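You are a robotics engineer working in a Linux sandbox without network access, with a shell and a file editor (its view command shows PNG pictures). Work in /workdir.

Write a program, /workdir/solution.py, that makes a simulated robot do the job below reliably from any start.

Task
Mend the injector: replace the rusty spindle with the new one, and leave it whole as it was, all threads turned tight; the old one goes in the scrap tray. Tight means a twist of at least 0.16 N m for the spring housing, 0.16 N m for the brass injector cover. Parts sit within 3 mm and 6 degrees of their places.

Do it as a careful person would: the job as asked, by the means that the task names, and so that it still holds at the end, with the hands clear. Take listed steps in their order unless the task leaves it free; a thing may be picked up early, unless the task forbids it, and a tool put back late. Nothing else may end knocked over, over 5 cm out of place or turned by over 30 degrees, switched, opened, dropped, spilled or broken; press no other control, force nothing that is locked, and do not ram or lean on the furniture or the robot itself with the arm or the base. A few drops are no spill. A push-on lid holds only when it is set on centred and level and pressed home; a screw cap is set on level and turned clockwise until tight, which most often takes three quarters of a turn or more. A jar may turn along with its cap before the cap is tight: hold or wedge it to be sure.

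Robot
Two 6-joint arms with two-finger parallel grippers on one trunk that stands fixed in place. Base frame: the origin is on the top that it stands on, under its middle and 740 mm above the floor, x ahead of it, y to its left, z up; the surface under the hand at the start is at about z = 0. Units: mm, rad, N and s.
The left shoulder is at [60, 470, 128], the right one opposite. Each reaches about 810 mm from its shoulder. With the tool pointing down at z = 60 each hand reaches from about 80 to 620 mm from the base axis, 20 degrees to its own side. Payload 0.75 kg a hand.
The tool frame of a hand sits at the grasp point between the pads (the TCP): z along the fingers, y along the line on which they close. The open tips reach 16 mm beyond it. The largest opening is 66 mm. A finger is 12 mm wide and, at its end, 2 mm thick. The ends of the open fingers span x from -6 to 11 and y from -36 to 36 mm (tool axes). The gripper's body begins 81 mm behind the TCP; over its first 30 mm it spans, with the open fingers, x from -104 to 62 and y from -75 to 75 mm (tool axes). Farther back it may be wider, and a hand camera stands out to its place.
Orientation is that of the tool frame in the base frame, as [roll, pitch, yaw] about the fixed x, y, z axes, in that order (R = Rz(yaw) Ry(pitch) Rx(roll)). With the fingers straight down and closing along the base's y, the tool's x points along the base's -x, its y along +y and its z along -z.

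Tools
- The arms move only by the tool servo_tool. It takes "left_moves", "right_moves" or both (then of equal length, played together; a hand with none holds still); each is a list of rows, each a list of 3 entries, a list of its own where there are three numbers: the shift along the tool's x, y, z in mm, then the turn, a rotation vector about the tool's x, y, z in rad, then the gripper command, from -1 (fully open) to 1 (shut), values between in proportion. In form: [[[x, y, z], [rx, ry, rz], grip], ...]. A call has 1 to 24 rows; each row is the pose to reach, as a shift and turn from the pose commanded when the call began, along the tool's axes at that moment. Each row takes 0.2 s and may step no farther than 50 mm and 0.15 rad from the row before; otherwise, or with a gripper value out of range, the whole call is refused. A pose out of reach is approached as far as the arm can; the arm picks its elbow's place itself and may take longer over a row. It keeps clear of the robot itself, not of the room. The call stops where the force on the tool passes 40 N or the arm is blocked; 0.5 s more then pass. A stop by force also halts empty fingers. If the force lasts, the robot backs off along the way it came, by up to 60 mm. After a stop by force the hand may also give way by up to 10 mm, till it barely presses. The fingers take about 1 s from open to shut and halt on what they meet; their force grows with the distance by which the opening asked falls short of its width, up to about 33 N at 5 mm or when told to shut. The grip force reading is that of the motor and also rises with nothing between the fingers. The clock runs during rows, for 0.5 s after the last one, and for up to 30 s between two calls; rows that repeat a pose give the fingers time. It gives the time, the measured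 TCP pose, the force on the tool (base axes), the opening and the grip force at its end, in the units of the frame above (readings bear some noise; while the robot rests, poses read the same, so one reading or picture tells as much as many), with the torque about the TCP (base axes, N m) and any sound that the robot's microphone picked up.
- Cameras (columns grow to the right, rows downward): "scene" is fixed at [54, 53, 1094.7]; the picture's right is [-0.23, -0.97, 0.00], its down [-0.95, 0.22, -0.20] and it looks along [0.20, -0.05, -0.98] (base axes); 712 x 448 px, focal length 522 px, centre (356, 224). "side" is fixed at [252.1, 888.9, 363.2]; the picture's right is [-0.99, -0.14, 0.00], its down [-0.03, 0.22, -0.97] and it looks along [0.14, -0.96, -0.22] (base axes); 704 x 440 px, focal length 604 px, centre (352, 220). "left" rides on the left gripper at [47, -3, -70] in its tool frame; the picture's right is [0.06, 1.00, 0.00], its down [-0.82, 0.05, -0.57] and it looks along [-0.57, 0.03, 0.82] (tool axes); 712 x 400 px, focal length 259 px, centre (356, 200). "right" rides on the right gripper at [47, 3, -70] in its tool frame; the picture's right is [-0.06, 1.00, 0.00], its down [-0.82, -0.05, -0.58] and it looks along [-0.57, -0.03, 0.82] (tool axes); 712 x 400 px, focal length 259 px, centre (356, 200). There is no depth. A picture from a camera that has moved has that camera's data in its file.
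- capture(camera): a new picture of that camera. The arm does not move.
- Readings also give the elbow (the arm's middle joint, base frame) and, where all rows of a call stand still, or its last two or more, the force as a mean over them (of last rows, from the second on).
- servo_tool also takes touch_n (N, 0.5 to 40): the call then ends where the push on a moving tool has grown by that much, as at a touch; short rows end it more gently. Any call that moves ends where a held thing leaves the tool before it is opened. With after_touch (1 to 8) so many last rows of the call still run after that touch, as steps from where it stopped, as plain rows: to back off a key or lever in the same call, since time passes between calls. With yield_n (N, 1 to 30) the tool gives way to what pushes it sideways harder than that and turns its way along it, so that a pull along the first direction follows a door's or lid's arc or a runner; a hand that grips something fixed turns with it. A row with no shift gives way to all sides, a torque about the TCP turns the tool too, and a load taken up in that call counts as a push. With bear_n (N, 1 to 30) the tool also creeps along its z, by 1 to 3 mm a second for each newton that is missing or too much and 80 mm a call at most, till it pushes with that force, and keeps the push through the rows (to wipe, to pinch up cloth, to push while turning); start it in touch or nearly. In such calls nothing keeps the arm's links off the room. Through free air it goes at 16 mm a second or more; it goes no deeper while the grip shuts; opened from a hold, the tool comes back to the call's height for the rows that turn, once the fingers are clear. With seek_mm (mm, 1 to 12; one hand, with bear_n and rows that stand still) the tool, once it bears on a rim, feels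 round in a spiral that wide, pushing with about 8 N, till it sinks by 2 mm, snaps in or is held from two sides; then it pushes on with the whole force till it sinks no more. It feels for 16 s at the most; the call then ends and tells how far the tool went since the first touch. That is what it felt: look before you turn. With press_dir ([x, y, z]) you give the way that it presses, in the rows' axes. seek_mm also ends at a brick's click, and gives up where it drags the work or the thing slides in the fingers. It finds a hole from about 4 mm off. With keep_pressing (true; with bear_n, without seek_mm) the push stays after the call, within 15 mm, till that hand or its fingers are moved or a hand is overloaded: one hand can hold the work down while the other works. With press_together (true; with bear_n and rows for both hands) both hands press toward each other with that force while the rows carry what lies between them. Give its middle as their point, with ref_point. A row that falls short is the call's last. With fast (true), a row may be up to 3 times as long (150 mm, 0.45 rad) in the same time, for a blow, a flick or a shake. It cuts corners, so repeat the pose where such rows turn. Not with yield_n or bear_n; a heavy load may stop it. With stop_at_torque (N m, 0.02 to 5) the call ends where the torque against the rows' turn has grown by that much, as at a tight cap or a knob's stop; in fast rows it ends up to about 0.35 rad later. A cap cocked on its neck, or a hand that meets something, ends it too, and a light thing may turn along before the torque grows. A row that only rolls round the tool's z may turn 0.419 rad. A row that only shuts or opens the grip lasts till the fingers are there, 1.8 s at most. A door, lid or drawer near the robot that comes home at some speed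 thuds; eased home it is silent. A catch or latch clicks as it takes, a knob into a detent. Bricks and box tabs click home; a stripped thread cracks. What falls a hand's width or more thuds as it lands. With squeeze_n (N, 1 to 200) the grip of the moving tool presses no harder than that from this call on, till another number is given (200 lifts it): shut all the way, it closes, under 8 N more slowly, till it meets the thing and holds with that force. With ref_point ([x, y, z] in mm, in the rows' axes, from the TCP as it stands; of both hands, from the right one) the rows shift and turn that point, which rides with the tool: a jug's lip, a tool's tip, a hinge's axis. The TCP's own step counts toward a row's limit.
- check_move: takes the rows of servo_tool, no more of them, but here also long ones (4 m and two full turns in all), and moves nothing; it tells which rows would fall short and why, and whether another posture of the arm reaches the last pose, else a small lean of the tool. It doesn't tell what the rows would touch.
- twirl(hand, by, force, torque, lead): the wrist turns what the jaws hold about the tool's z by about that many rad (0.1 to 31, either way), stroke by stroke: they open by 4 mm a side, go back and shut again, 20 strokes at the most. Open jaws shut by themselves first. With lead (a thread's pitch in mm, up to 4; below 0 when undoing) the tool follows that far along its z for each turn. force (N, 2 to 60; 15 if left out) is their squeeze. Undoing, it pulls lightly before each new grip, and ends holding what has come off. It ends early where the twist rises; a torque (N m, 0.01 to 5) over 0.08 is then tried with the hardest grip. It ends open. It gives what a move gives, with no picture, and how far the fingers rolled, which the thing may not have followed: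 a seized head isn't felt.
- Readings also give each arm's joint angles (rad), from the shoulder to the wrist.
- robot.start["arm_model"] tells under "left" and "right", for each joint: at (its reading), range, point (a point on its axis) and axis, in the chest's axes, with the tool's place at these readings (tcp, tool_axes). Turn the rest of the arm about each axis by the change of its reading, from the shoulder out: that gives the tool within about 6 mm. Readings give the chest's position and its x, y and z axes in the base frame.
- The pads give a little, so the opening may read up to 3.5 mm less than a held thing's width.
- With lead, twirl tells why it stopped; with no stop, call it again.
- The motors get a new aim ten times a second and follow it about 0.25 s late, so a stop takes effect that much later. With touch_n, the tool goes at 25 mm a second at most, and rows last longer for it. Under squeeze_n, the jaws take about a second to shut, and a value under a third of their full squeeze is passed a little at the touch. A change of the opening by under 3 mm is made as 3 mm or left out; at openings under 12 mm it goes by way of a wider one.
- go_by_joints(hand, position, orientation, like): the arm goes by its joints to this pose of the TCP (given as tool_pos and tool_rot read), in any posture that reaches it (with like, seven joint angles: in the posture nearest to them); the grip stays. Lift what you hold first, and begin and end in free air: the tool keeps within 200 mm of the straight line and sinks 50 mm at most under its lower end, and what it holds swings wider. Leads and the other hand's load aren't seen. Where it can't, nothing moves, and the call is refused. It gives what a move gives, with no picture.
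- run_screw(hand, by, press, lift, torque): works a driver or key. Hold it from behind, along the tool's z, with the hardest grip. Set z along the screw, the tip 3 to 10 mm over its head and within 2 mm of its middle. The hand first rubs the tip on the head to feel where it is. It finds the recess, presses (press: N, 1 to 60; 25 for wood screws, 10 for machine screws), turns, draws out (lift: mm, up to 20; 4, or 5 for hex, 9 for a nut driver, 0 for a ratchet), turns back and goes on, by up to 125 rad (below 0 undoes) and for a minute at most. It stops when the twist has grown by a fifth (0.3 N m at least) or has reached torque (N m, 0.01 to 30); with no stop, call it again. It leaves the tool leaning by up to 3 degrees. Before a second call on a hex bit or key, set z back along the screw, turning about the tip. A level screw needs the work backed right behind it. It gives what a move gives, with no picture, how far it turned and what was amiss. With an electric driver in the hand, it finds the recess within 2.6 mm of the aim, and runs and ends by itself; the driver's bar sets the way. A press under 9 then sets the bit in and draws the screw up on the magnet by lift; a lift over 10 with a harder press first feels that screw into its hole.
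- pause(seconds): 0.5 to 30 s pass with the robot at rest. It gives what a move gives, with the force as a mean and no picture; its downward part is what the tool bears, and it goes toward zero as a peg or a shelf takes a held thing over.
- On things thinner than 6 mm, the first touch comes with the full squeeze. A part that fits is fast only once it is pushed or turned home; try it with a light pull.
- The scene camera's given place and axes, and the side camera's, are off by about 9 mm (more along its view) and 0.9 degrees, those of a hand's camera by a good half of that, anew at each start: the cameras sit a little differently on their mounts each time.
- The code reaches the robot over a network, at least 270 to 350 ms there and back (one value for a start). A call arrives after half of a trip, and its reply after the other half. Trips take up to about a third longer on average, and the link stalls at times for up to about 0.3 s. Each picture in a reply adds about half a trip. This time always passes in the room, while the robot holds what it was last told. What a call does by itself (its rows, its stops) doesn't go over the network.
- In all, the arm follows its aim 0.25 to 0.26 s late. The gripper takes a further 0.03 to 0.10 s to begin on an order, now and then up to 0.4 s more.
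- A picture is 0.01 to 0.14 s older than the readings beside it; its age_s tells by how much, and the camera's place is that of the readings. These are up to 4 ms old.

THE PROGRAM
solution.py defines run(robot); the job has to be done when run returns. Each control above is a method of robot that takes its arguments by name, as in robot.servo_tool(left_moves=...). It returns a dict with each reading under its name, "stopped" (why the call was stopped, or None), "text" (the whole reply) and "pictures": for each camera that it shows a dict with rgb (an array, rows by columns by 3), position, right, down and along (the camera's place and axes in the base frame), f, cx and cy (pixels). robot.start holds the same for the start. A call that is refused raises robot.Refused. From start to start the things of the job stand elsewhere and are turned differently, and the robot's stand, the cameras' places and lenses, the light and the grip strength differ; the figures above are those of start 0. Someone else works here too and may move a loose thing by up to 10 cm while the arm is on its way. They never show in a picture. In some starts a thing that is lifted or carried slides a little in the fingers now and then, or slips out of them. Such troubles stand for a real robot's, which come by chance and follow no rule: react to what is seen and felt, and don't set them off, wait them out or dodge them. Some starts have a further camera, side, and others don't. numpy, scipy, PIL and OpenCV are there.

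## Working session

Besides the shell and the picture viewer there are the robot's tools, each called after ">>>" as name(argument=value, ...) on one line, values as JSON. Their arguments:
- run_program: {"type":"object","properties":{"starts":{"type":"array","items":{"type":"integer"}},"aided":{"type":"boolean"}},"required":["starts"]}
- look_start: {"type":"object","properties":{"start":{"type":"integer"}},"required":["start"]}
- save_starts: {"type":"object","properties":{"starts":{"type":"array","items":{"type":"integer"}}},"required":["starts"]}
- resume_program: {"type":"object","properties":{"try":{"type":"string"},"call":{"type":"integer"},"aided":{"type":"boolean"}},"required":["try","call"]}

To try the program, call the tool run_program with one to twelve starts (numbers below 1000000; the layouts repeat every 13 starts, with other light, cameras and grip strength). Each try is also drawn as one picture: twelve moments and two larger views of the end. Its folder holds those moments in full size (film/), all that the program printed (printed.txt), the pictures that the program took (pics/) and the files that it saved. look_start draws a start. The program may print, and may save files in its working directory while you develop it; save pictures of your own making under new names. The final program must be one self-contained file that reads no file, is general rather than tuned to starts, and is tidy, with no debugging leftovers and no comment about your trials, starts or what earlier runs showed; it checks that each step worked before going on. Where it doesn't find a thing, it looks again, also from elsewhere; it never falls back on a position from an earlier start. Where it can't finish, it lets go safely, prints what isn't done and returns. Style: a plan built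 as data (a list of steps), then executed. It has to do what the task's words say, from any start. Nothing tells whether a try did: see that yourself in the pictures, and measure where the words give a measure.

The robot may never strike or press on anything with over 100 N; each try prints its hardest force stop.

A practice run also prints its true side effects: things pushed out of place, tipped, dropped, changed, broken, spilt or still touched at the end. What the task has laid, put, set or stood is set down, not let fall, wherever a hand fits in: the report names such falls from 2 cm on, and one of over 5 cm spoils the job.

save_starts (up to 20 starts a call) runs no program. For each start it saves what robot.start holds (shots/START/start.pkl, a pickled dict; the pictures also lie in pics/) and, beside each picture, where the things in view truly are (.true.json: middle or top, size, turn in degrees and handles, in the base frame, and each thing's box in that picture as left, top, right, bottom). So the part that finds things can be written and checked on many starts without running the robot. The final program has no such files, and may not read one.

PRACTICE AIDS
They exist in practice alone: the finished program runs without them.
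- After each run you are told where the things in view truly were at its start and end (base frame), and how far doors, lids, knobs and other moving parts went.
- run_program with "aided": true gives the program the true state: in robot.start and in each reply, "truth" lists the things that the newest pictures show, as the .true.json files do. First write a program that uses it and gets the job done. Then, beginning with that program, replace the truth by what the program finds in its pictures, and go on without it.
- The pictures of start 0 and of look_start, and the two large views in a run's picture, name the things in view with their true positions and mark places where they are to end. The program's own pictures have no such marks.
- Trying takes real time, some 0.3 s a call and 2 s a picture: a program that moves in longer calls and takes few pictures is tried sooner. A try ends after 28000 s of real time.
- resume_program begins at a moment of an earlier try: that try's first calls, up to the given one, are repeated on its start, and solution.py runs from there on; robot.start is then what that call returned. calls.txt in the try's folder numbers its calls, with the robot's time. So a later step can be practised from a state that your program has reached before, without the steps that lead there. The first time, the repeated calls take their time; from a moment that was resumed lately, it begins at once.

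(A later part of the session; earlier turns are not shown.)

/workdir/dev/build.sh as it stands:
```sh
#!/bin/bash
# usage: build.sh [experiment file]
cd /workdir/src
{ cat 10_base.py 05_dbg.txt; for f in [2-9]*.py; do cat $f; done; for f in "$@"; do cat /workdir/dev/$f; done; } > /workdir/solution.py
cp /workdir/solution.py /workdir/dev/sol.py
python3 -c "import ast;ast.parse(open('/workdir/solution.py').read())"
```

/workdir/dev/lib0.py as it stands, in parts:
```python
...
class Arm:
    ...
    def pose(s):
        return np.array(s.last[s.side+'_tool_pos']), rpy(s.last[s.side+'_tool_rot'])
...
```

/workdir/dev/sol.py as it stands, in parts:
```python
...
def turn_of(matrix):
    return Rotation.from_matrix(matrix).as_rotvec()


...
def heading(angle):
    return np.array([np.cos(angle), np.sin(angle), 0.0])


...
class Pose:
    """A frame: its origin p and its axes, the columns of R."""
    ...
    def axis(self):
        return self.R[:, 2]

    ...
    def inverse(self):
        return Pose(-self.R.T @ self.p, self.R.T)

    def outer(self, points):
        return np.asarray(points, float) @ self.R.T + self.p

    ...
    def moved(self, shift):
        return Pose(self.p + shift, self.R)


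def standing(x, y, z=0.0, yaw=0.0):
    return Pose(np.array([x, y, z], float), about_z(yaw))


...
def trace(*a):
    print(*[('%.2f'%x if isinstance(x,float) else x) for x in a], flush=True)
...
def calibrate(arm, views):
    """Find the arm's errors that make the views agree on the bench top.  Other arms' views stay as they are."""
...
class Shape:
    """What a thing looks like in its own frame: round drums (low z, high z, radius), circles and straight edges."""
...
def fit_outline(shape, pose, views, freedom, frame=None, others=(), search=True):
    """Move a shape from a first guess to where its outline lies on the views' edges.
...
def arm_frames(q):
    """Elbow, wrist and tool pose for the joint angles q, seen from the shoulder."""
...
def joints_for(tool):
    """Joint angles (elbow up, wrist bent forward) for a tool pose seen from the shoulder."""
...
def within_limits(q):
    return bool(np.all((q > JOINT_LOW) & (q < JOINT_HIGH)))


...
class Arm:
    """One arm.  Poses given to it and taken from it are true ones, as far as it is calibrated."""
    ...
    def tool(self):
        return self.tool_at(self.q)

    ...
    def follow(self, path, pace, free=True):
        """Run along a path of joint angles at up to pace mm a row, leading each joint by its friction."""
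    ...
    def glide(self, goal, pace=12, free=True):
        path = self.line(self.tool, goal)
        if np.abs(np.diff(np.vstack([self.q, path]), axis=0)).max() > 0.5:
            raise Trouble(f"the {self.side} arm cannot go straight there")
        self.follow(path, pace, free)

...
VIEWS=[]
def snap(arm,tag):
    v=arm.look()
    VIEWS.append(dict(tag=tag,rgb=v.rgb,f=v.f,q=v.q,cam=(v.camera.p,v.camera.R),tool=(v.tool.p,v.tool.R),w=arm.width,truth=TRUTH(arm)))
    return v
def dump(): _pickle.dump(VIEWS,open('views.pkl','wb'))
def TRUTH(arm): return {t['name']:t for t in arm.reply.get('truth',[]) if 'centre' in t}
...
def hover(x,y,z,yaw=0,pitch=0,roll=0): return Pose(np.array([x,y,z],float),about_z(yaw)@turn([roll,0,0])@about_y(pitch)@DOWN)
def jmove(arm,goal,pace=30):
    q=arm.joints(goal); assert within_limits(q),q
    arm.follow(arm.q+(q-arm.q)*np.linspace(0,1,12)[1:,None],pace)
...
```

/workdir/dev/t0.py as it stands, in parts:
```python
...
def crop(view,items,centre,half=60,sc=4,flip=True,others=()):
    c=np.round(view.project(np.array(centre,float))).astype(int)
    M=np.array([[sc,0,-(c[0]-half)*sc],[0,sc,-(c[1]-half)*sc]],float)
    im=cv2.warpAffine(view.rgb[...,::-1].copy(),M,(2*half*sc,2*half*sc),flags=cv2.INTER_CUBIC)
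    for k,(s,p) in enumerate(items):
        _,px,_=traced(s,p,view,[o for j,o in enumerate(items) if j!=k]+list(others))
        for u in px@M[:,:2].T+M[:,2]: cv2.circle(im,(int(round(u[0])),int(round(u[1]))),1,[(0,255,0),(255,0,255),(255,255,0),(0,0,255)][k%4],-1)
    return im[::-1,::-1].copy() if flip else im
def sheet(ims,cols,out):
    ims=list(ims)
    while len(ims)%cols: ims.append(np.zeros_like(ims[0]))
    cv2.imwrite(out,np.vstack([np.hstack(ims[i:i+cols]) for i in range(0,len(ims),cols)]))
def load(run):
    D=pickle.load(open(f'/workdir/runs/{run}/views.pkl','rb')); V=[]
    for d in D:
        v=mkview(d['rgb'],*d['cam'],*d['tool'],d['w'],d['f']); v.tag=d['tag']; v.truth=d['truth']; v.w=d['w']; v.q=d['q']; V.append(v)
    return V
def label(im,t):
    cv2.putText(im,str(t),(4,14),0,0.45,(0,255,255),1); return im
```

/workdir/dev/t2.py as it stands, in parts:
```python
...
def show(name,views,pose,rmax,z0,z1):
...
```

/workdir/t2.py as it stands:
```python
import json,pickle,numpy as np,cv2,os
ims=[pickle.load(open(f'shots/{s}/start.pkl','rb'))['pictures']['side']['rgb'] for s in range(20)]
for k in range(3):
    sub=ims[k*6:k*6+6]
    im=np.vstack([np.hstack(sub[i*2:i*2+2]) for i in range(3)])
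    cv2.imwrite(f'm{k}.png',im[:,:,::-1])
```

View /workdir/m0.png

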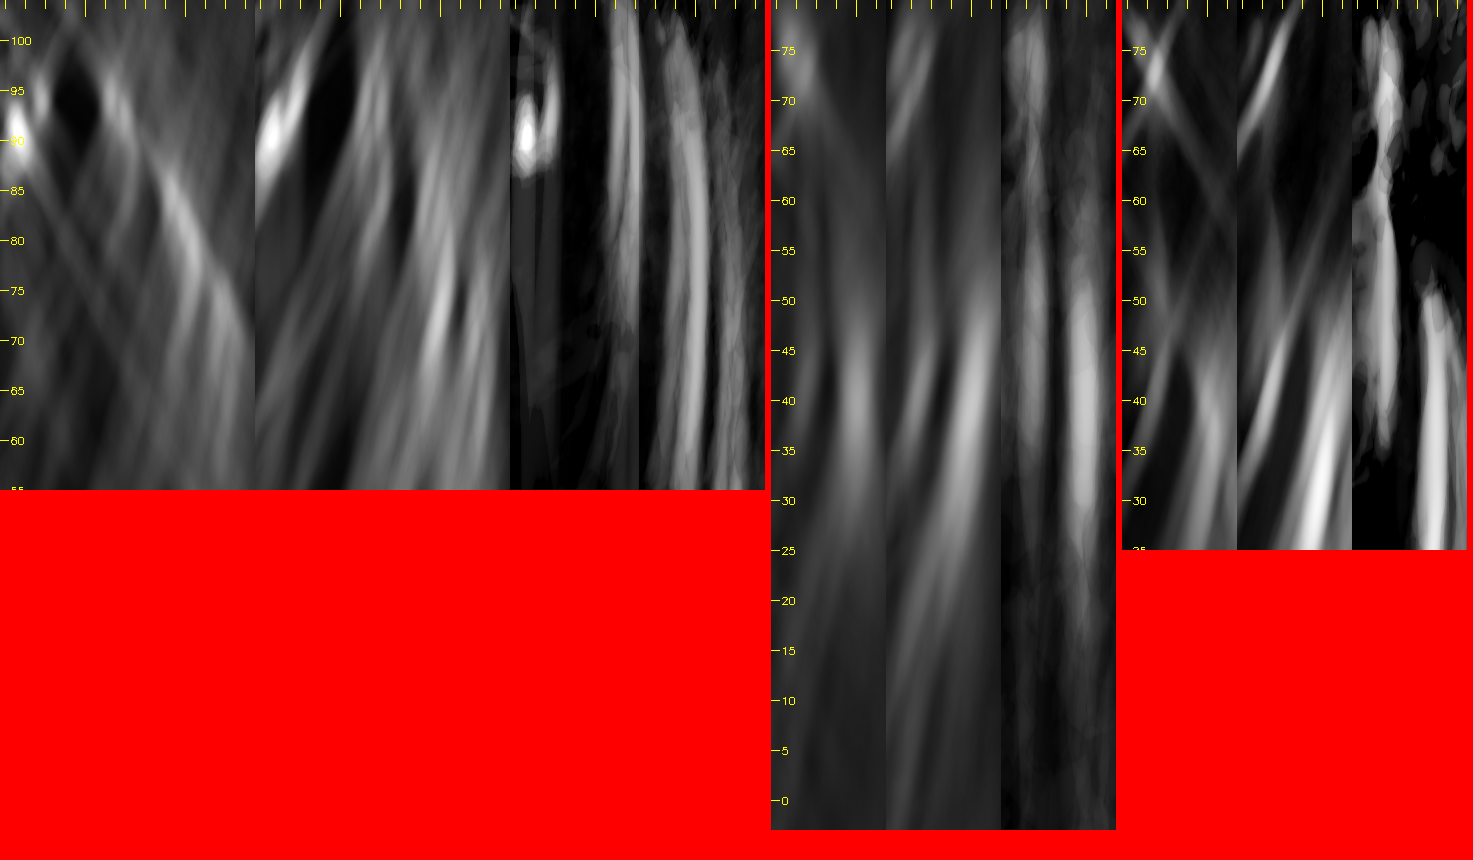

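```bash
cd /workdir/dev; cat > t3.py <<'EOF'
from t2 import *
V=load('011_start0')
ims=[show('collar',V[58:61]+[V[23]],standing(254.06,354.65),13,-6,16),show('collar seat',V[18:21],standing(345.54,205.69,130),13,-6,16),
 show('spring',V[24:27],standing(345.7,206.7,105),13,-6,30),show('spring2',[V[29]],standing(223.5,284.68),13,-6,30),
 show('housing',V[66:69]+[V[17]],standing(326.59,354.97),21,-6,70),show('cover',V[74:77]+[V[13]],standing(406.43,354.7),27,-3,83),show('cover',V[:10],standing(346.1,205.69,74),27,-3,83)]
ims=[label(crop(V[i],[],p,h,5),i) for i,p,h in ((58,[254,354.6,5],30),(18,[345.5,205.7,130],40),(24,[345.5,205.7,120],40),(29,[223.5,284.7,12],30),(27,V[27].tool.outer([0,0,12]),50),(61,V[61].tool.outer([0,0,12]),45),(66,[326.6,355,40],66),(74,[406.4,354.7,55],85))]
sheet([cv2.resize(i,(400,400)) for i in ims],4,'/workdir/m0.png')
EOF
python3 t3.py
```

```text
collar
   full (r5.4 z8.2 0.78) (r4.4 z4.6 0.68) (r10.7 z9.6 0.64) (r6.3 z11.2 0.63) (r10.1 z-2.0 0.54) (r10.8 z2.2 0.50) (r8.3 z1.2 0.49) (r7.6 z15.8 0.45)
   near (r4.7 z6.4 0.78) (r10.5 z0.8 0.72) (r10.8 z10.0 0.66) (r1.5 z5.2 0.25) (r1.5 z15.8 0.18) (r4.1 z13.4 0.16)
collar seat
   full (r3.6 z9.4 0.76) (r5.4 z9.0 0.73) (r10.6 z10.0 0.64) (r11.0 z7.8 0.61) (r6.3 z12.0 0.60) (r9.7 z-1.0 0.56) (r10.7 z3.4 0.56) (r8.3 z2.4 0.48)
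   near (r10.7 z4.6 0.76) (r10.0 z0.2 0.76) (r9.7 z-1.0 0.76) (r10.3 z2.8 0.76) (r3.6 z9.2 0.71) (r10.2 z8.4 0.70) (r5.4 z8.8 0.67) (r12.8 z-6.0 0.35)
spring
   full (r9.7 z23.6 0.65) (r6.6 z25.8 0.62) (r8.1 z27.6 0.62) (r4.9 z29.8 0.58) (r5.8 z21.4 0.52) (r9.5 z0.2 0.48) (r9.9 z3.8 0.45) (r8.6 z-4.2 0.43)
   near (r5.8 z21.8 0.85) (r9.5 z1.6 0.81) (r9.6 z23.4 0.64) (r9.0 z28.8 0.63) (r10.8 z-5.6 0.63) (r4.6 z29.8 0.57) (r5.9 z12.4 0.40) (r9.6 z15.8 0.30)
spring2
   full (r6.5 z22.4 0.77) (r9.6 z22.8 0.77) (r8.2 z26.0 0.70) (r4.9 z24.8 0.60) (r8.5 z19.4 0.60) (r9.2 z-0.4 0.59) (r10.0 z2.4 0.54) (r10.2 z16.4 0.52)
   near (r9.6 z1.6 0.83) (r6.4 z22.2 0.80) (r9.5 z22.6 0.71) (r8.8 z27.2 0.67) (r9.4 z27.8 0.67) (r4.9 z25.0 0.54) (r4.0 z23.2 0.52) (r1.5 z19.4 0.43)
housing
   full (r18.2 z60.2 0.58) (r15.6 z64.2 0.51) (r18.1 z4.0 0.23) (r18.2 z13.0 0.17) (r2.7 z15.4 0.17) (r4.3 z-5.8 0.15) (r13.1 z56.4 0.14) (r12.2 z41.4 0.14)
   near (r18.0 z58.8 0.53) (r18.5 z61.0 0.52) (r17.9 z2.2 0.44) (r15.6 z64.0 0.41) (r16.2 z53.2 0.37) (r18.1 z15.2 0.31) (r18.5 z52.6 0.26) (r12.1 z41.0 0.26)
cover
   full (r23.9 z75.8 0.56) (r21.7 z78.8 0.51) (r23.5 z-3.0 0.27) (r23.7 z1.6 0.27) (r24.2 z3.6 0.26) (r25.0 z64.2 0.21) (r25.1 z60.6 0.20) (r25.3 z16.4 0.20)
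   near (r23.5 z-1.6 0.54) (r23.4 z-3.0 0.53) (r24.1 z76.6 0.53) (r21.7 z78.8 0.44) (r22.4 z69.6 0.40) (r20.8 z63.4 0.35) (r24.9 z64.8 0.34) (r25.0 z68.2 0.34)
cover
   full (r23.5 z76.8 0.44) (r21.6 z79.8 0.41) (r23.8 z4.0 0.28) (r24.5 z7.6 0.27) (r24.7 z59.2 0.21) (r24.3 z47.0 0.15) (r24.5 z31.6 0.15) (r24.7 z36.2 0.14)
   near (r23.9 z1.2 0.49) (r23.5 z76.0 0.45) (r22.4 z73.8 0.42) (r21.7 z80.8 0.42) (r24.6 z58.8 0.32) (r24.6 z63.6 0.31) (r23.9 z54.6 0.30) (r25.0 z66.2 0.30)
```

View /workdir/m0.png

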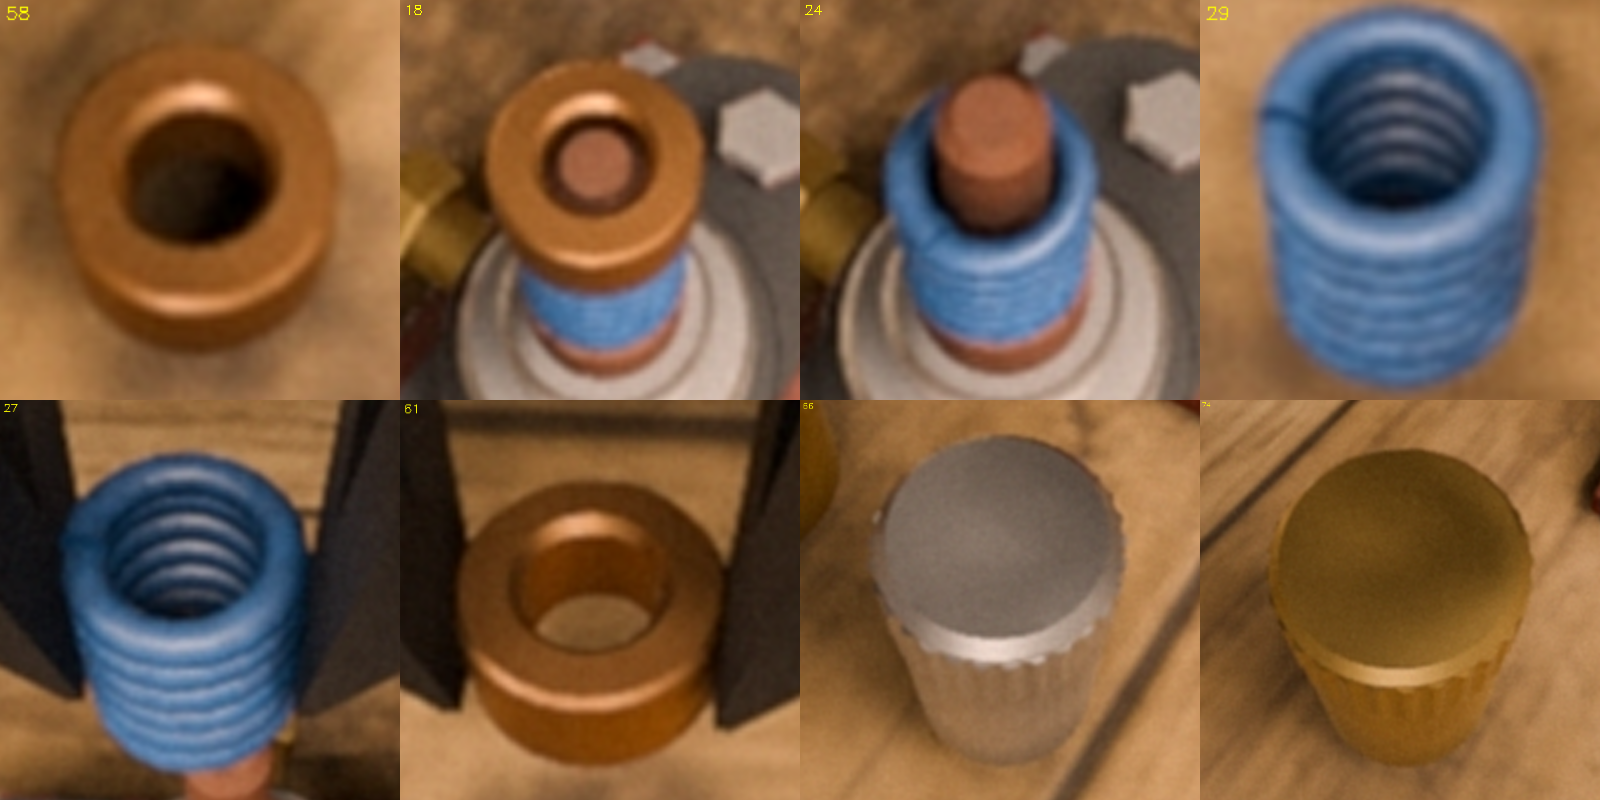

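```bash
cd /workdir/dev; cat > shapes0.py <<'EOF'
from t0 import *
def rings(*a): return [(0,0,z,r) for z,r in a]
COVER=Shape('brass injector cover',[(1,56,23.9),(56,77,24.3),(77,80,21.7)],rings((1,23.9),(77,24),(80,21.7)))
HOUS=Shape('spring housing',[(1.5,61,18.1),(61,64,15.6)],rings((1.5,18),(61,18.2),(64,15.6)),step=1.6)
COL=Shape('bronze spring collar',[(0.8,9.4,10.6)],rings((0.8,10.5),(10,10.6),(9.2,5.4)),step=1.0)
SPR=Shape('blue pressure spring',[(1.6,22.8,9.7)],rings((1.6,9.6),(23.4,9.7),(22.6,6.1)),step=1.0)
SP=Shape('new spindle',[(1,30,3),(30.5,40.5,10),(40.5,73,4.9)],rings((1,2.8),(30.5,10),(40.5,10),(41,4.9),(73,4.9),(75,3.3)),step=1.0)
EOF
cat > t4.py <<'EOF'
from shapes0 import *
V=load('011_start0'); ims=[]
def T(i,shape,pose,views,freedom=[3,1,3,0.02,0.08,0]):
    F=fit_outline(shape,pose,views,[3,3,1,0,0,0]); print(shape.name,'seen',F.pose.p,round(F.support,2))
    return F.pose
for shape,foot,pre,grip,held in ((COL,(345.5,205.7,130),V[18:21],[2.68,0,17.7],(21,22)),(SPR,(345.8,206.7,105),V[24:27],[1.9,0,23.7],(27,28)),(SP,(345.4,206.1,64),V[30:33],[3.45,0,67.3],(33,34)),(SP,(292.4,134.2,0),V[42:45],[2.57,0,67.7],(45,46,47)),(COL,(254,354.6,0),V[58:61],[.53,0,18.2],(61,62,63)),(HOUS,(326.6,355,0),V[66:69],[-.7,0,48.6],(69,70,71)),(COVER,(406.4,354.7,0),V[74:77],[-1.1,0,62.6],(77,78,79))):
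    T(0,shape,standing(*foot),pre)
    for i in held:
        v=V[i]; h0=Pose(np.array(grip,float),np.diag([-1.,1,-1]))
        F=fit_outline(shape,v.tool@h0,[v],[3,1,3,0.02,0.08,0],frame=v.tool); h=v.tool.inverse()@F.pose
        name=[n for n in v.truth if n.split()[-1]==shape.name.split()[-1]]
        print('   ',i,h.p-grip,np.degrees(turn_of(h.R@h0.R.T)),'world tilt',np.degrees(F.pose.axis[:2]),round(F.support,2),F.extent,[(v.truth[n]['centre'],v.truth[n]['tilt']) for n in name])
        if i==held[0]: ims.append(label(cv2.resize(crop(v,[(shape,F.pose)],v.tool.outer([0,0,14]),66 if shape not in(HOUS,COVER) else 100,4),(528,528)),i))
sheet(ims[:6],3,'/workdir/m0.png')
EOF
python3 t4.py
```

```text
bronze spring collar seen [345.49 205.71 130.39] 0.85
    21 [-0.83  0.7   1.26] [ 0.41 -0.28  0.  ] world tilt [-0.1  -0.06] 0.82 106 [([339.0, 203.0, 160.0], 0)]
    22 [-1.1   0.9   1.56] [-0.53 -0.91  0.  ] world tilt [3.25 0.31] 0.83 109 [([250.0, 350.0, 21.0], 5)]
blue pressure spring seen [345.58 206.87 105.36] 0.8
    27 [-0.08  0.59  1.17] [ 0.47 -0.74 -0.  ] world tilt [-0.08 -0.16] 0.82 133 [([339.0, 203.0, 168.0], 0)]
    28 [-0.52  0.56  1.26] [ 0.26 -1.18  0.  ] world tilt [-7.59  0.67] 0.78 130 [([215.0, 280.0, 34.0], 7)]
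new spindle seen [345.47 206.07  64.1 ] 0.8
    33 [-0.54  1.09  0.21] [-0.61 -0.4   0.  ] world tilt [ 0.23 -0.7 ] 0.78 142 [([286.0, 129.0, 38.0], 0), ([340.0, 200.0, 153.0], 1)]
    34 [-0.54  0.84  0.25] [-0.38 -0.39  0.  ] world tilt [-3.41 -0.53] 0.82 141 [([286.0, 129.0, 38.0], 0), ([208.0, 180.0, 55.0], 3)]
new spindle seen [292.5  134.12  -0.44] 0.73
    45 [ 0.54  0.26 -0.96] [ 0.09  0.04 -0.  ] world tilt [ 0.29 -0.62] 0.71 143 [([285.0, 132.0, 61.0], 0)]
    46 [ 0.25  0.19 -0.82] [ 0.21 -0.4   0.  ] world tilt [8.31 2.11] 0.68 147 [([341.0, 199.0, 137.0], 9)]
    47 [ 0.82  0.28 -0.67] [ 0.03  0.28 -0.  ] world tilt [17.23  2.16] 0.67 149 [([340.0, 200.0, 130.0], 18)]
bronze spring collar seen [253.98 354.68  -0.26] 0.89
    61 [-0.06  0.62  1.25] [ 0.34 -1.14  0.  ] world tilt [-0.52 -0.23] 0.8 109 [([249.0, 352.0, 34.0], 0)]
    62 [-0.05  0.76  1.36] [-0.07 -0.7   0.  ] world tilt [4.31 0.75] 0.8 109 [([339.0, 198.0, 156.0], 5)]
    63 [-0.22  0.74  1.55] [-0.44 -1.15 -0.  ] world tilt [4.26 1.65] 0.82 108 [([338.0, 200.0, 155.0], 6)]
spring housing seen [326.5  354.94   0.05] 0.73
    69 [-0.38  0.05 -0.04] [ 0.23 -0.53  0.  ] world tilt [-0.19 -0.36] 0.69 137 [([321.0, 351.0, 60.0], 0)]
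    70 [-0.73  0.56  0.93] [-0.01 -0.3  -0.  ] world tilt [-0.02 -0.23] 0.77 145 [([339.0, 199.0, 182.0], 0)]
    71 [-0.69  0.54  0.94] [-0.   -0.26 -0.  ] world tilt [ 0.07 -0.54] 0.77 145 [([339.0, 200.0, 178.0], 0)]
brass injector cover seen [406.15 354.74  -0.6 ] 0.7
    77 [-0.65  0.74  1.47] [-0.12 -0.27  0.  ] world tilt [ 0.98 -0.45] 0.87 148 [([400.0, 349.0, 63.0], 1)]
    78 [-0.27  0.62  1.57] [-0.09  0.03 -0.  ] world tilt [ 0.21 -0.11] 0.81 147 [([339.0, 199.0, 197.0], 0)]
    79 [-0.31  0.63  1.57] [-0.12  0.01  0.  ] world tilt [ 0.18 -0.24] 0.84 147 [([339.0, 201.0, 192.0], 0)]
```

View /workdir/m0.png

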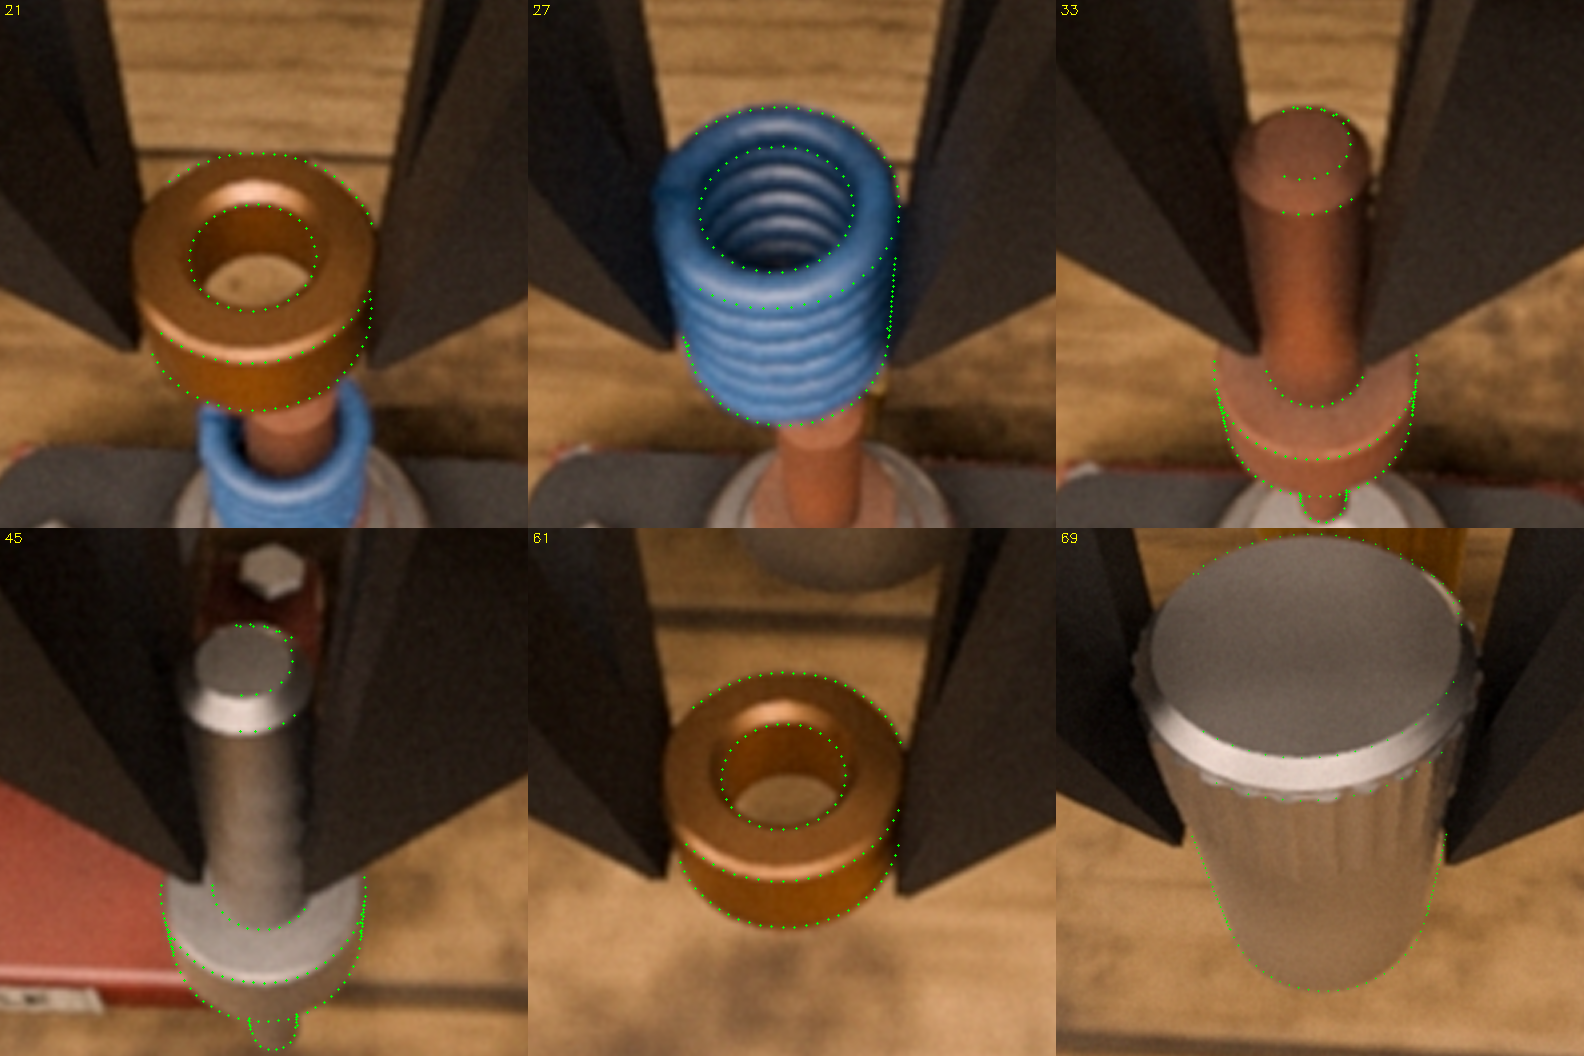

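```bash
cd /workdir; cat > dev/x3.py <<'EOF'
# bearing, reach, height, swivel, pitch, roll
FAN=[(0.25,260,320,0.0,0.0,0.0),(0.7,170,320,0.0,0.0,0.0),(1.3,200,320,0.0,0.25,0.0),(1.35,330,320,-1.0,0.0,0.0),(1.3,430,330,-1.9,0.0,-0.3),
     (1.2,440,320,-0.3,0.0,0.0),(0.95,420,320,0.8,0.0,0.0),(0.8,440,330,2.1,-0.2,0.25),(0.5,380,330,1.2,0.0,-0.35),(0.8,300,330,0.0,0.4,0.0),(0.95,260,380,-0.4,0.15,0.35)]
def fan(arm):
    s=-np.sign(arm.shoulder[1]); V=[]
    t=arm.tool
    if t.p[2]<320: arm.glide(t.moved([0,0,320-t.p[2]]),25)
    for b,r,z,sw,pi,ro in FAN:
        p=arm.shoulder+r*heading(s*b)
        jmove(arm,hover(p[0],p[1],z,s*(b+sw),pi,s*ro),35); V.append(snap(arm,'fan '+arm.side))
    return V
def run(robot):
  try:
    arm=Arm(robot,'left'); V=fan(arm); trace(calibrate(arm,V))
    arm.follow(arm.q+(arm.home-arm.q)*np.linspace(0,1,12)[1:,None],35)
    if TRUTH(arm).get('new spindle',{'centre':[0,-100]})['centre'][1]<0:
        r=Arm(robot,'right'); V+=fan(r); trace(calibrate(r,V))
    for d,v in zip(VIEWS,V): d.update(cam=(v.camera.p,v.camera.R),tool=(v.tool.p,v.tool.R),errors=v.arm.errors,mount=(v.arm.mount.p,v.arm.mount.R))
    _pickle.dump(robot.start,open('start.pkl','wb'))
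  finally: dump()
EOF
dev/build.sh xh.py x3.py; cd dev; python3 - <<'EOF'
from sol import *
for b,r,z,sw,pi,ro in FAN:
    p=r*heading(-b); q=joints_for(hover(p[0],p[1],z-128,-(b+sw),pi,-ro)); print(q,within_limits(q))
EOF
```

```text
[-0.25 -0.28  1.56  0.    1.87  0.  ] True
[-0.7  -0.57  1.77  0.    1.93  0.  ] True
[-1.3  -0.32  1.62 -0.    2.1   0.  ] True
[-1.35 -0.05  1.32  0.    1.87 -1.  ] True
[-1.26  0.7   0.2  -0.15  2.53 -1.97] False
[-1.2   0.41  0.67  0.    2.06 -0.3 ] True
[-0.95  0.3   0.84  0.    1.99  0.8 ] True
[-0.78  0.71  0.2  -0.08  2.55  2.04] False
[-0.58 -0.1   1.38  0.15  1.54  1.14] True
[-0.8   0.11  1.14  0.    2.29  0.  ] False
[-0.67 -0.19  1.31 -0.42  2.1  -0.3 ] True
```

```bash
cd /workdir/dev; python3 - <<'EOF'
from sol import *
FAN=[(-0.25,-0.3,1.55,0,1.9,0),(-0.7,-0.6,1.75,0,2.0,0),(-1.3,-0.35,1.6,0,2.1,0),(-1.35,-0.05,1.3,0,1.9,-1.0),(-1.25,0.25,0.95,0.3,1.85,-1.9),(-1.2,0.4,0.65,0,2.1,-0.3),(-0.95,0.3,0.8,0,2.0,0.8),(-0.8,0.1,1.1,-0.15,1.6,2.2),(-0.55,-0.1,1.35,0.3,1.65,1.1),(-0.8,-0.2,1.5,0,2.1,0),(-0.65,-0.3,1.3,-0.4,2.1,-0.3)]
for q in FAN:
    t=arm_frames(np.array(q))[2]; t=t.moved([60,470,128]); c=t.outer([47,-3,-70]); d=t.R@[-.57,0,.82]
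    print(t.p.round(),t.axis,(c-d*c[2]/d[2]).round(),'block z',t.outer([-118,0,-100])[2].round())
EOF
```

```text
[303. 408. 327.] [-0.01  0.   -1.  ] [521. 349.   0.] block z 426.0
[176. 372. 332.] [-0.01  0.01 -1.  ] [349. 223.   0.] block z 431.0
[113. 281. 329.] [-0.06  0.2  -0.98] [147. 145.   0.] block z 403.0
[132. 150. 325.] [-0.    0.01 -1.  ] [343.  72.   0.] block z 425.0
[248.  83. 322.] [ 0.29  0.02 -0.96] [567. 279.   0.] block z 444.0
[216.  69. 331.] [-0.    0.01 -1.  ] [ 356. -111.    0.] block z 430.0
[305. 127. 334.] [ 0.02 -0.03 -1.  ] [ 268. -118.    0.] block z 437.0
[342. 137. 343.] [ 0.12 -0.34 -0.93] [145.  -8.   0.] block z 426.0
[397. 333. 342.] [ 0.35  0.13 -0.93] [510. 147.   0.] block z 418.0
[225. 300. 321.] [-0.18  0.18 -0.97] [305. 213.   0.] block z 388.0
[196. 282. 406.] [-0.2  -0.27 -0.94] [360.   6.   0.] block z 497.0
```

```bash
cd /workdir; cat > dev/x3.py <<'EOF'
FAN=[(-0.25,-0.3,1.55,0,1.9,0),(-0.7,-0.6,1.75,0,2.0,0),(-1.3,-0.35,1.6,0,2.1,0),(-1.35,-0.05,1.3,0,1.9,-1.0),(-1.25,0.25,0.9,0.3,1.85,-1.3),(-1.35,0.35,0.7,0,2.1,0.1),(-0.95,0.3,0.8,0,2.0,0.8),(-0.8,0.1,1.1,-0.15,1.6,1.9),(-0.45,-0.1,1.35,0.3,1.65,1.6),(-0.8,-0.2,1.45,0,2.1,0),(-0.65,-0.3,1.3,-0.4,2.1,-0.3)]
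def fan(arm):
    s=np.sign(arm.shoulder[1]); V=[]
    t=arm.tool
    if t.p[2]<320: arm.glide(t.moved([0,0,320-t.p[2]]),25)
    for q in FAN:
        q=np.array(q)*[s,1,1,s,1,s]
        arm.follow(arm.q+(q-arm.q)*np.linspace(0,1,12)[1:,None],35); V.append(snap(arm,'fan '+arm.side))
    return V
def run(robot):
  try:
    arm=Arm(robot,'left'); V=fan(arm); trace(calibrate(arm,V))
    arm.follow(arm.q+(arm.home-arm.q)*np.linspace(0,1,12)[1:,None],35)
    if TRUTH(arm).get('new spindle',{'centre':[0,-100]})['centre'][1]<0:
        r=Arm(robot,'right'); V+=fan(r); trace(calibrate(r,V))
    for d,v in zip(VIEWS,V): d.update(cam=(v.camera.p,v.camera.R),tool=(v.tool.p,v.tool.R),errors=v.arm.errors,mount=(v.arm.mount.p,v.arm.mount.R))
    _pickle.dump(robot.start,open('start.pkl','wb'))
  finally: dump()
EOF
dev/build.sh xh.py x3.py
```

```text
(no output)
```

>>> run_program(starts=[1,2,3,4,5,6,7,8,9,10,11,12], aided=true)

```text
start 1: the program ran to its end; ended at 42 s after 23 calls; force stops 0; side effects: none; picture: runs/012_start1/film.png
truly, at the start (base frame, mm): new spindle middle [268.0, 126.0, 38.0], turned -62.0 degrees; brass injector cover middle [240.0, 200.0, 114.0], turned -90.0 degrees; scrap tray top [330.0, -20.0, 4.0], turned -90.0 degrees; leaflet middle [450.0, 304.0, 133.0], turned -76.0 degrees; wax tin middle [627.0, -411.0, 23.0], turned -83.0 degrees
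truly, at the end (base frame, mm): new spindle middle [268.0, 126.0, 38.0], turned -62.0 degrees; brass injector cover middle [240.0, 200.0, 114.0], turned -90.0 degrees; scrap tray top [330.0, -20.0, 4.0], turned -90.0 degrees; leaflet middle [450.0, 304.0, 133.0], turned -76.0 degrees; wax tin middle [627.0, -411.0, 23.0], turned -83.0 degrees
calibrate 51 2642 0.31 [   0.16   -5.11   -0.64 -105.78  -20.84  -28.61    2.7    12.13   -1.48    3.45   -2.1    -4.44   -6.94    2.7     0.      0.  ]
True

start 2: the program ran to its end; ended at 44 s after 24 calls; force stops 0; side effects: none; picture: runs/012_start2/film.png
truly, at the start (base frame, mm): new spindle middle [109.0, 123.0, 38.0], turned 124.0 degrees; brass injector cover middle [140.0, 200.0, 114.0], turned -90.0 degrees; scrap tray top [230.0, -20.0, 4.0], turned -90.0 degrees; leaflet middle [436.0, 284.0, 133.0], turned -82.0 degrees; wax tin middle [527.0, -411.0, 23.0], turned -83.0 degrees; carton middle [540.0, -290.0, 45.0], turned -90.0 degrees
truly, at the end (base frame, mm): new spindle middle [109.0, 123.0, 38.0], turned 124.0 degrees; brass injector cover middle [140.0, 200.0, 114.0], turned -90.0 degrees; scrap tray top [230.0, -20.0, 4.0], turned -90.0 degrees; leaflet middle [436.0, 284.0, 133.0], turned -82.0 degrees; wax tin middle [527.0, -411.0, 23.0], turned -83.0 degrees; carton middle [540.0, -290.0, 45.0], turned -90.0 degrees
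calibrate 55 3177 0.21 [ -0.04  -5.65   5.99  39.7  -31.89   4.56   6.78  12.07   1.16  -5.43  -2.85   8.42   2.49   1.29   0.     0.  ]
True

start 3: the program ran to its end; ended at 41 s after 23 calls; force stops 0; side effects: none; picture: runs/012_start3/film.png
truly, at the start (base frame, mm): new spindle middle [156.0, 72.0, 38.0], turned 33.0 degrees; brass injector cover middle [140.0, 150.0, 114.0], turned -90.0 degrees; scrap tray top [230.0, -70.0, 4.0], turned -90.0 degrees; leaflet middle [386.0, 277.0, 133.0], turned -105.0 degrees; wax tin middle [527.0, -461.0, 23.0], turned -83.0 degrees; carton middle [540.0, -340.0, 45.0], turned -90.0 degrees
truly, at the end (base frame, mm): new spindle middle [156.0, 72.0, 38.0], turned 33.0 degrees; brass injector cover middle [140.0, 150.0, 114.0], turned -90.0 degrees; scrap tray top [230.0, -70.0, 4.0], turned -90.0 degrees; leaflet middle [386.0, 277.0, 133.0], turned -105.0 degrees; wax tin middle [527.0, -461.0, 23.0], turned -83.0 degrees; carton middle [540.0, -340.0, 45.0], turned -90.0 degrees
calibrate 44 2179 0.47 [   0.32   -7.59    2.07 -119.41   -6.16   -3.02   -3.65   -5.86   -0.61   -1.22   -0.77    0.19  -11.05    1.72    0.      0.  ]
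True

start 4: the program ran to its end; ended at 41 s after 24 calls; force stops 0; side effects: none; picture: runs/012_start4/film.png
truly, at the start (base frame, mm): new spindle middle [142.0, 124.0, 38.0], turned -27.0 degrees; brass injector cover middle [140.0, 200.0, 114.0], turned -90.0 degrees; scrap tray top [230.0, -20.0, 4.0], turned -90.0 degrees; leaflet middle [320.0, 292.0, 133.0], turned -78.0 degrees; wax tin middle [527.0, -411.0, 23.0], turned -83.0 degrees; carton middle [540.0, -290.0, 45.0], turned -90.0 degrees
truly, at the end (base frame, mm): new spindle middle [142.0, 124.0, 38.0], turned -27.0 degrees; brass injector cover middle [140.0, 200.0, 114.0], turned -90.0 degrees; scrap tray top [230.0, -20.0, 4.0], turned -90.0 degrees; leaflet middle [320.0, 292.0, 133.0], turned -78.0 degrees; wax tin middle [527.0, -411.0, 23.0], turned -83.0 degrees; carton middle [540.0, -290.0, 45.0], turned -90.0 degrees
calibrate 44 2027 0.41 [-0.11  0.54 -2.74  5.37 20.99 14.07 -1.42 -0.09  1.82  5.74 -6.59 -0.24 -2.13  5.11  0.    0.  ]
True

start 5: the program ran to its end; ended at 41 s after 24 calls; force stops 0; side effects: none; picture: runs/012_start5/film.png
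truly, at the start (base frame, mm): new spindle middle [173.0, 71.0, 38.0], turned -168.0 degrees; brass injector cover middle [240.0, 200.0, 114.0], turned -90.0 degrees; scrap tray top [330.0, -20.0, 4.0], turned -90.0 degrees; leaflet middle [478.0, 310.0, 133.0], turned -77.0 degrees; wax tin middle [627.0, -411.0, 23.0], turned -83.0 degrees
truly, at the end (base frame, mm): new spindle middle [173.0, 71.0, 38.0], turned -168.0 degrees; brass injector cover middle [240.0, 200.0, 114.0], turned -90.0 degrees; scrap tray top [330.0, -20.0, 4.0], turned -90.0 degrees; leaflet middle [478.0, 310.0, 133.0], turned -77.0 degrees; wax tin middle [627.0, -411.0, 23.0], turned -83.0 degrees
calibrate 50 2952 0.34 [  -0.01   -3.9    -6.12 -106.77  -32.85  -71.13    0.26   -5.16   -1.96    2.41    2.04   -5.3     1.6     0.87    0.      0.  ]
True

start 6: the program ran to its end; ended at 78 s after 46 calls; force stops 0; side effects: none; picture: runs/012_start6/film.png
truly, at the start (base frame, mm): new spindle middle [96.0, -139.0, 10.0], turned 114.0 degrees; brass injector cover middle [240.0, 200.0, 114.0], turned -90.0 degrees; scrap tray top [315.0, 52.0, 4.0], turned 72.0 degrees; leaflet middle [552.0, 183.0, 133.0], turned -85.0 degrees
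truly, at the end (base frame, mm): new spindle middle [96.0, -139.0, 10.0], turned 114.0 degrees; brass injector cover middle [240.0, 200.0, 114.0], turned -90.0 degrees; scrap tray top [315.0, 52.0, 4.0], turned 72.0 degrees; leaflet middle [552.0, 183.0, 133.0], turned -85.0 degrees
calibrate 54 3371 0.27 [  0.03   3.42   0.08 -24.02   4.37  20.38  -4.44   4.57   1.65  -1.67   0.02  -0.97  -2.35  -3.31   0.     0.  ]
True
calibrate 155 8291 0.32 [ 16.66   5.06 -12.53 -79.95 -11.1  -39.82   2.58  -0.77  -1.41   7.68  -4.07   3.83  -8.62  -1.6  -12.59   3.2 ]
True

start 7: the program ran to its end; ended at 42 s after 24 calls; force stops 0; side effects: none; picture: runs/012_start7/film.png
truly, at the start (base frame, mm): new spindle middle [191.0, 186.0, 38.0], turned 100.0 degrees; brass injector cover middle [140.0, 200.0, 114.0], turned -90.0 degrees; scrap tray top [230.0, -20.0, 4.0], turned -90.0 degrees; leaflet middle [470.0, 165.0, 133.0], turned -87.0 degrees; wax tin middle [527.0, -411.0, 23.0], turned -83.0 degrees; carton middle [540.0, -290.0, 45.0], turned -90.0 degrees
truly, at the end (base frame, mm): new spindle middle [191.0, 186.0, 38.0], turned 100.0 degrees; brass injector cover middle [140.0, 200.0, 114.0], turned -90.0 degrees; scrap tray top [230.0, -20.0, 4.0], turned -90.0 degrees; leaflet middle [470.0, 165.0, 133.0], turned -87.0 degrees; wax tin middle [527.0, -411.0, 23.0], turned -83.0 degrees; carton middle [540.0, -290.0, 45.0], turned -90.0 degrees
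calibrate 55 3211 0.24 [ 0.03  0.99 -3.51 21.21  9.69 25.36  5.56  2.04  1.47  1.09  1.76  6.95  1.54  2.35  0.    0.  ]
True

start 8: the program ran to its end; ended at 42 s after 23 calls; force stops 0; side effects: none; picture: runs/012_start8/film.png
truly, at the start (base frame, mm): new spindle middle [134.0, 44.0, 38.0], turned 53.0 degrees; brass injector cover middle [190.0, 200.0, 114.0], turned -90.0 degrees; scrap tray top [280.0, -20.0, 4.0], turned -90.0 degrees; leaflet middle [408.0, 287.0, 133.0], turned -95.0 degrees; wax tin middle [577.0, -411.0, 23.0], turned -83.0 degrees; carton middle [590.0, -290.0, 45.0], turned -90.0 degrees; spindle block middle [97.0, 66.0, 15.0], turned -78.0 degrees
truly, at the end (base frame, mm): new spindle middle [134.0, 44.0, 38.0], turned 53.0 degrees; brass injector cover middle [190.0, 200.0, 114.0], turned -90.0 degrees; scrap tray top [280.0, -20.0, 4.0], turned -90.0 degrees; leaflet middle [408.0, 287.0, 133.0], turned -95.0 degrees; wax tin middle [577.0, -411.0, 23.0], turned -83.0 degrees; carton middle [590.0, -290.0, 45.0], turned -90.0 degrees
calibrate 43 2218 0.22 [  0.09   6.98  -2.7  -10.7  -15.13 -56.48   3.76  15.27  -1.67   3.35  -0.35  -0.21  -1.16  -4.3    0.     0.  ]
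True

start 9: the program ran to its end; ended at 42 s after 24 calls; force stops 0; side effects: none; picture: runs/012_start9/film.png
truly, at the start (base frame, mm): new spindle middle [134.0, 45.0, 38.0], turned -152.0 degrees; brass injector cover middle [240.0, 200.0, 114.0], turned -90.0 degrees; scrap tray top [330.0, -20.0, 4.0], turned -90.0 degrees; leaflet middle [454.0, 294.0, 133.0], turned -79.0 degrees; wax tin middle [627.0, -411.0, 23.0], turned -83.0 degrees
truly, at the end (base frame, mm): new spindle middle [134.0, 45.0, 38.0], turned -152.0 degrees; brass injector cover middle [240.0, 200.0, 114.0], turned -90.0 degrees; scrap tray top [330.0, -20.0, 4.0], turned -90.0 degrees; leaflet middle [454.0, 294.0, 133.0], turned -79.0 degrees; wax tin middle [627.0, -411.0, 23.0], turned -83.0 degrees
calibrate 54 2672 0.33 [ -0.15   7.31  -2.34   8.76 -32.21  11.52  10.75   1.72   1.55  -1.95  -0.5   -6.58   1.82  -6.3    0.     0.  ]
True

start 10: the program ran to its end; ended at 42 s after 23 calls; force stops 0; side effects: none; picture: runs/012_start10/film.png
truly, at the start (base frame, mm): new spindle middle [184.0, 276.0, 38.0], turned 72.0 degrees; brass injector cover middle [190.0, 200.0, 114.0], turned -90.0 degrees; scrap tray top [280.0, -20.0, 4.0], turned -90.0 degrees; wax tin middle [577.0, -411.0, 23.0], turned -83.0 degrees; leaflet middle [531.0, 187.0, 133.0], turned -83.0 degrees; carton middle [590.0, -290.0, 45.0], turned -90.0 degrees
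truly, at the end (base frame, mm): new spindle middle [184.0, 276.0, 38.0], turned 72.0 degrees; brass injector cover middle [190.0, 200.0, 114.0], turned -90.0 degrees; scrap tray top [280.0, -20.0, 4.0], turned -90.0 degrees; wax tin middle [577.0, -411.0, 23.0], turned -83.0 degrees; leaflet middle [531.0, 187.0, 133.0], turned -83.0 degrees; carton middle [590.0, -290.0, 45.0], turned -90.0 degrees
calibrate 55 3577 0.25 [ -0.03  -6.14  10.37 -20.86   6.61  38.57  -1.3    8.03   1.62  -2.9    0.72   4.73  -2.63  -0.53   0.     0.  ]
True

start 11: the program ran to its end; ended at 42 s after 24 calls; force stops 0; side effects: none; picture: runs/012_start11/film.png
truly, at the start (base frame, mm): new spindle middle [242.0, 69.0, 10.0], turned 172.0 degrees; brass injector cover middle [240.0, 200.0, 114.0], turned -90.0 degrees; scrap tray top [330.0, -20.0, 4.0], turned -90.0 degrees; leaflet middle [465.0, 301.0, 133.0], turned -83.0 degrees; wax tin middle [627.0, -411.0, 23.0], turned -83.0 degrees
truly, at the end (base frame, mm): new spindle middle [242.0, 69.0, 10.0], turned 172.0 degrees; brass injector cover middle [240.0, 200.0, 114.0], turned -90.0 degrees; scrap tray top [330.0, -20.0, 4.0], turned -90.0 degrees; leaflet middle [465.0, 301.0, 133.0], turned -83.0 degrees; wax tin middle [627.0, -411.0, 23.0], turned -83.0 degrees
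calibrate 54 3004 0.28 [  0.26  -9.15  -2.05  12.27 -17.46 -16.65  -1.41   3.45  -1.82  -7.45   3.46  12.52   2.26   9.36   0.     0.  ]
True

start 12: the program ran to its end; ended at 41 s after 24 calls; force stops 0; side effects: none; picture: runs/012_start12/film.png
truly, at the start (base frame, mm): new spindle middle [146.0, 56.0, 10.0], turned -104.0 degrees; brass injector cover middle [340.0, 200.0, 114.0], turned -90.0 degrees; scrap tray top [430.0, -20.0, 4.0], turned -90.0 degrees; spindle block middle [244.0, 43.0, 15.0], turned -102.0 degrees; leaflet middle [633.0, 289.0, 133.0], turned -74.0 degrees
truly, at the end (base frame, mm): new spindle middle [146.0, 56.0, 10.0], turned -104.0 degrees; brass injector cover middle [340.0, 200.0, 114.0], turned -90.0 degrees; scrap tray top [430.0, -20.0, 4.0], turned -90.0 degrees; spindle block middle [244.0, 43.0, 15.0], turned -102.0 degrees; leaflet middle [633.0, 289.0, 133.0], turned -74.0 degrees
calibrate 55 3497 0.33 [ -0.01   4.65 -10.26 -22.54 -11.78  19.66  -2.75   4.54   1.35   5.66   5.84 -11.39   0.48   0.25   0.     0.  ]
True
```

```bash
cd /workdir/dev; python3 - <<'EOF'
from t0 import *
ims=[]
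for s,idx in ((4,range(11)),(8,(2,5,7)),(3,(2,5,7)),(11,(2,5,7)),(12,(2,5,7)),(6,(5,))):
    V=load(f'012_start{s}')
    ims+=[label(cv2.resize(V[i].rgb[::-1,::-1,::-1].copy(),(475,267),interpolation=cv2.INTER_AREA),f'{s}:{i}') for i in idx]
sheet(ims,4,'/workdir/m0.png')
EOF
```

```text
(no output)
```

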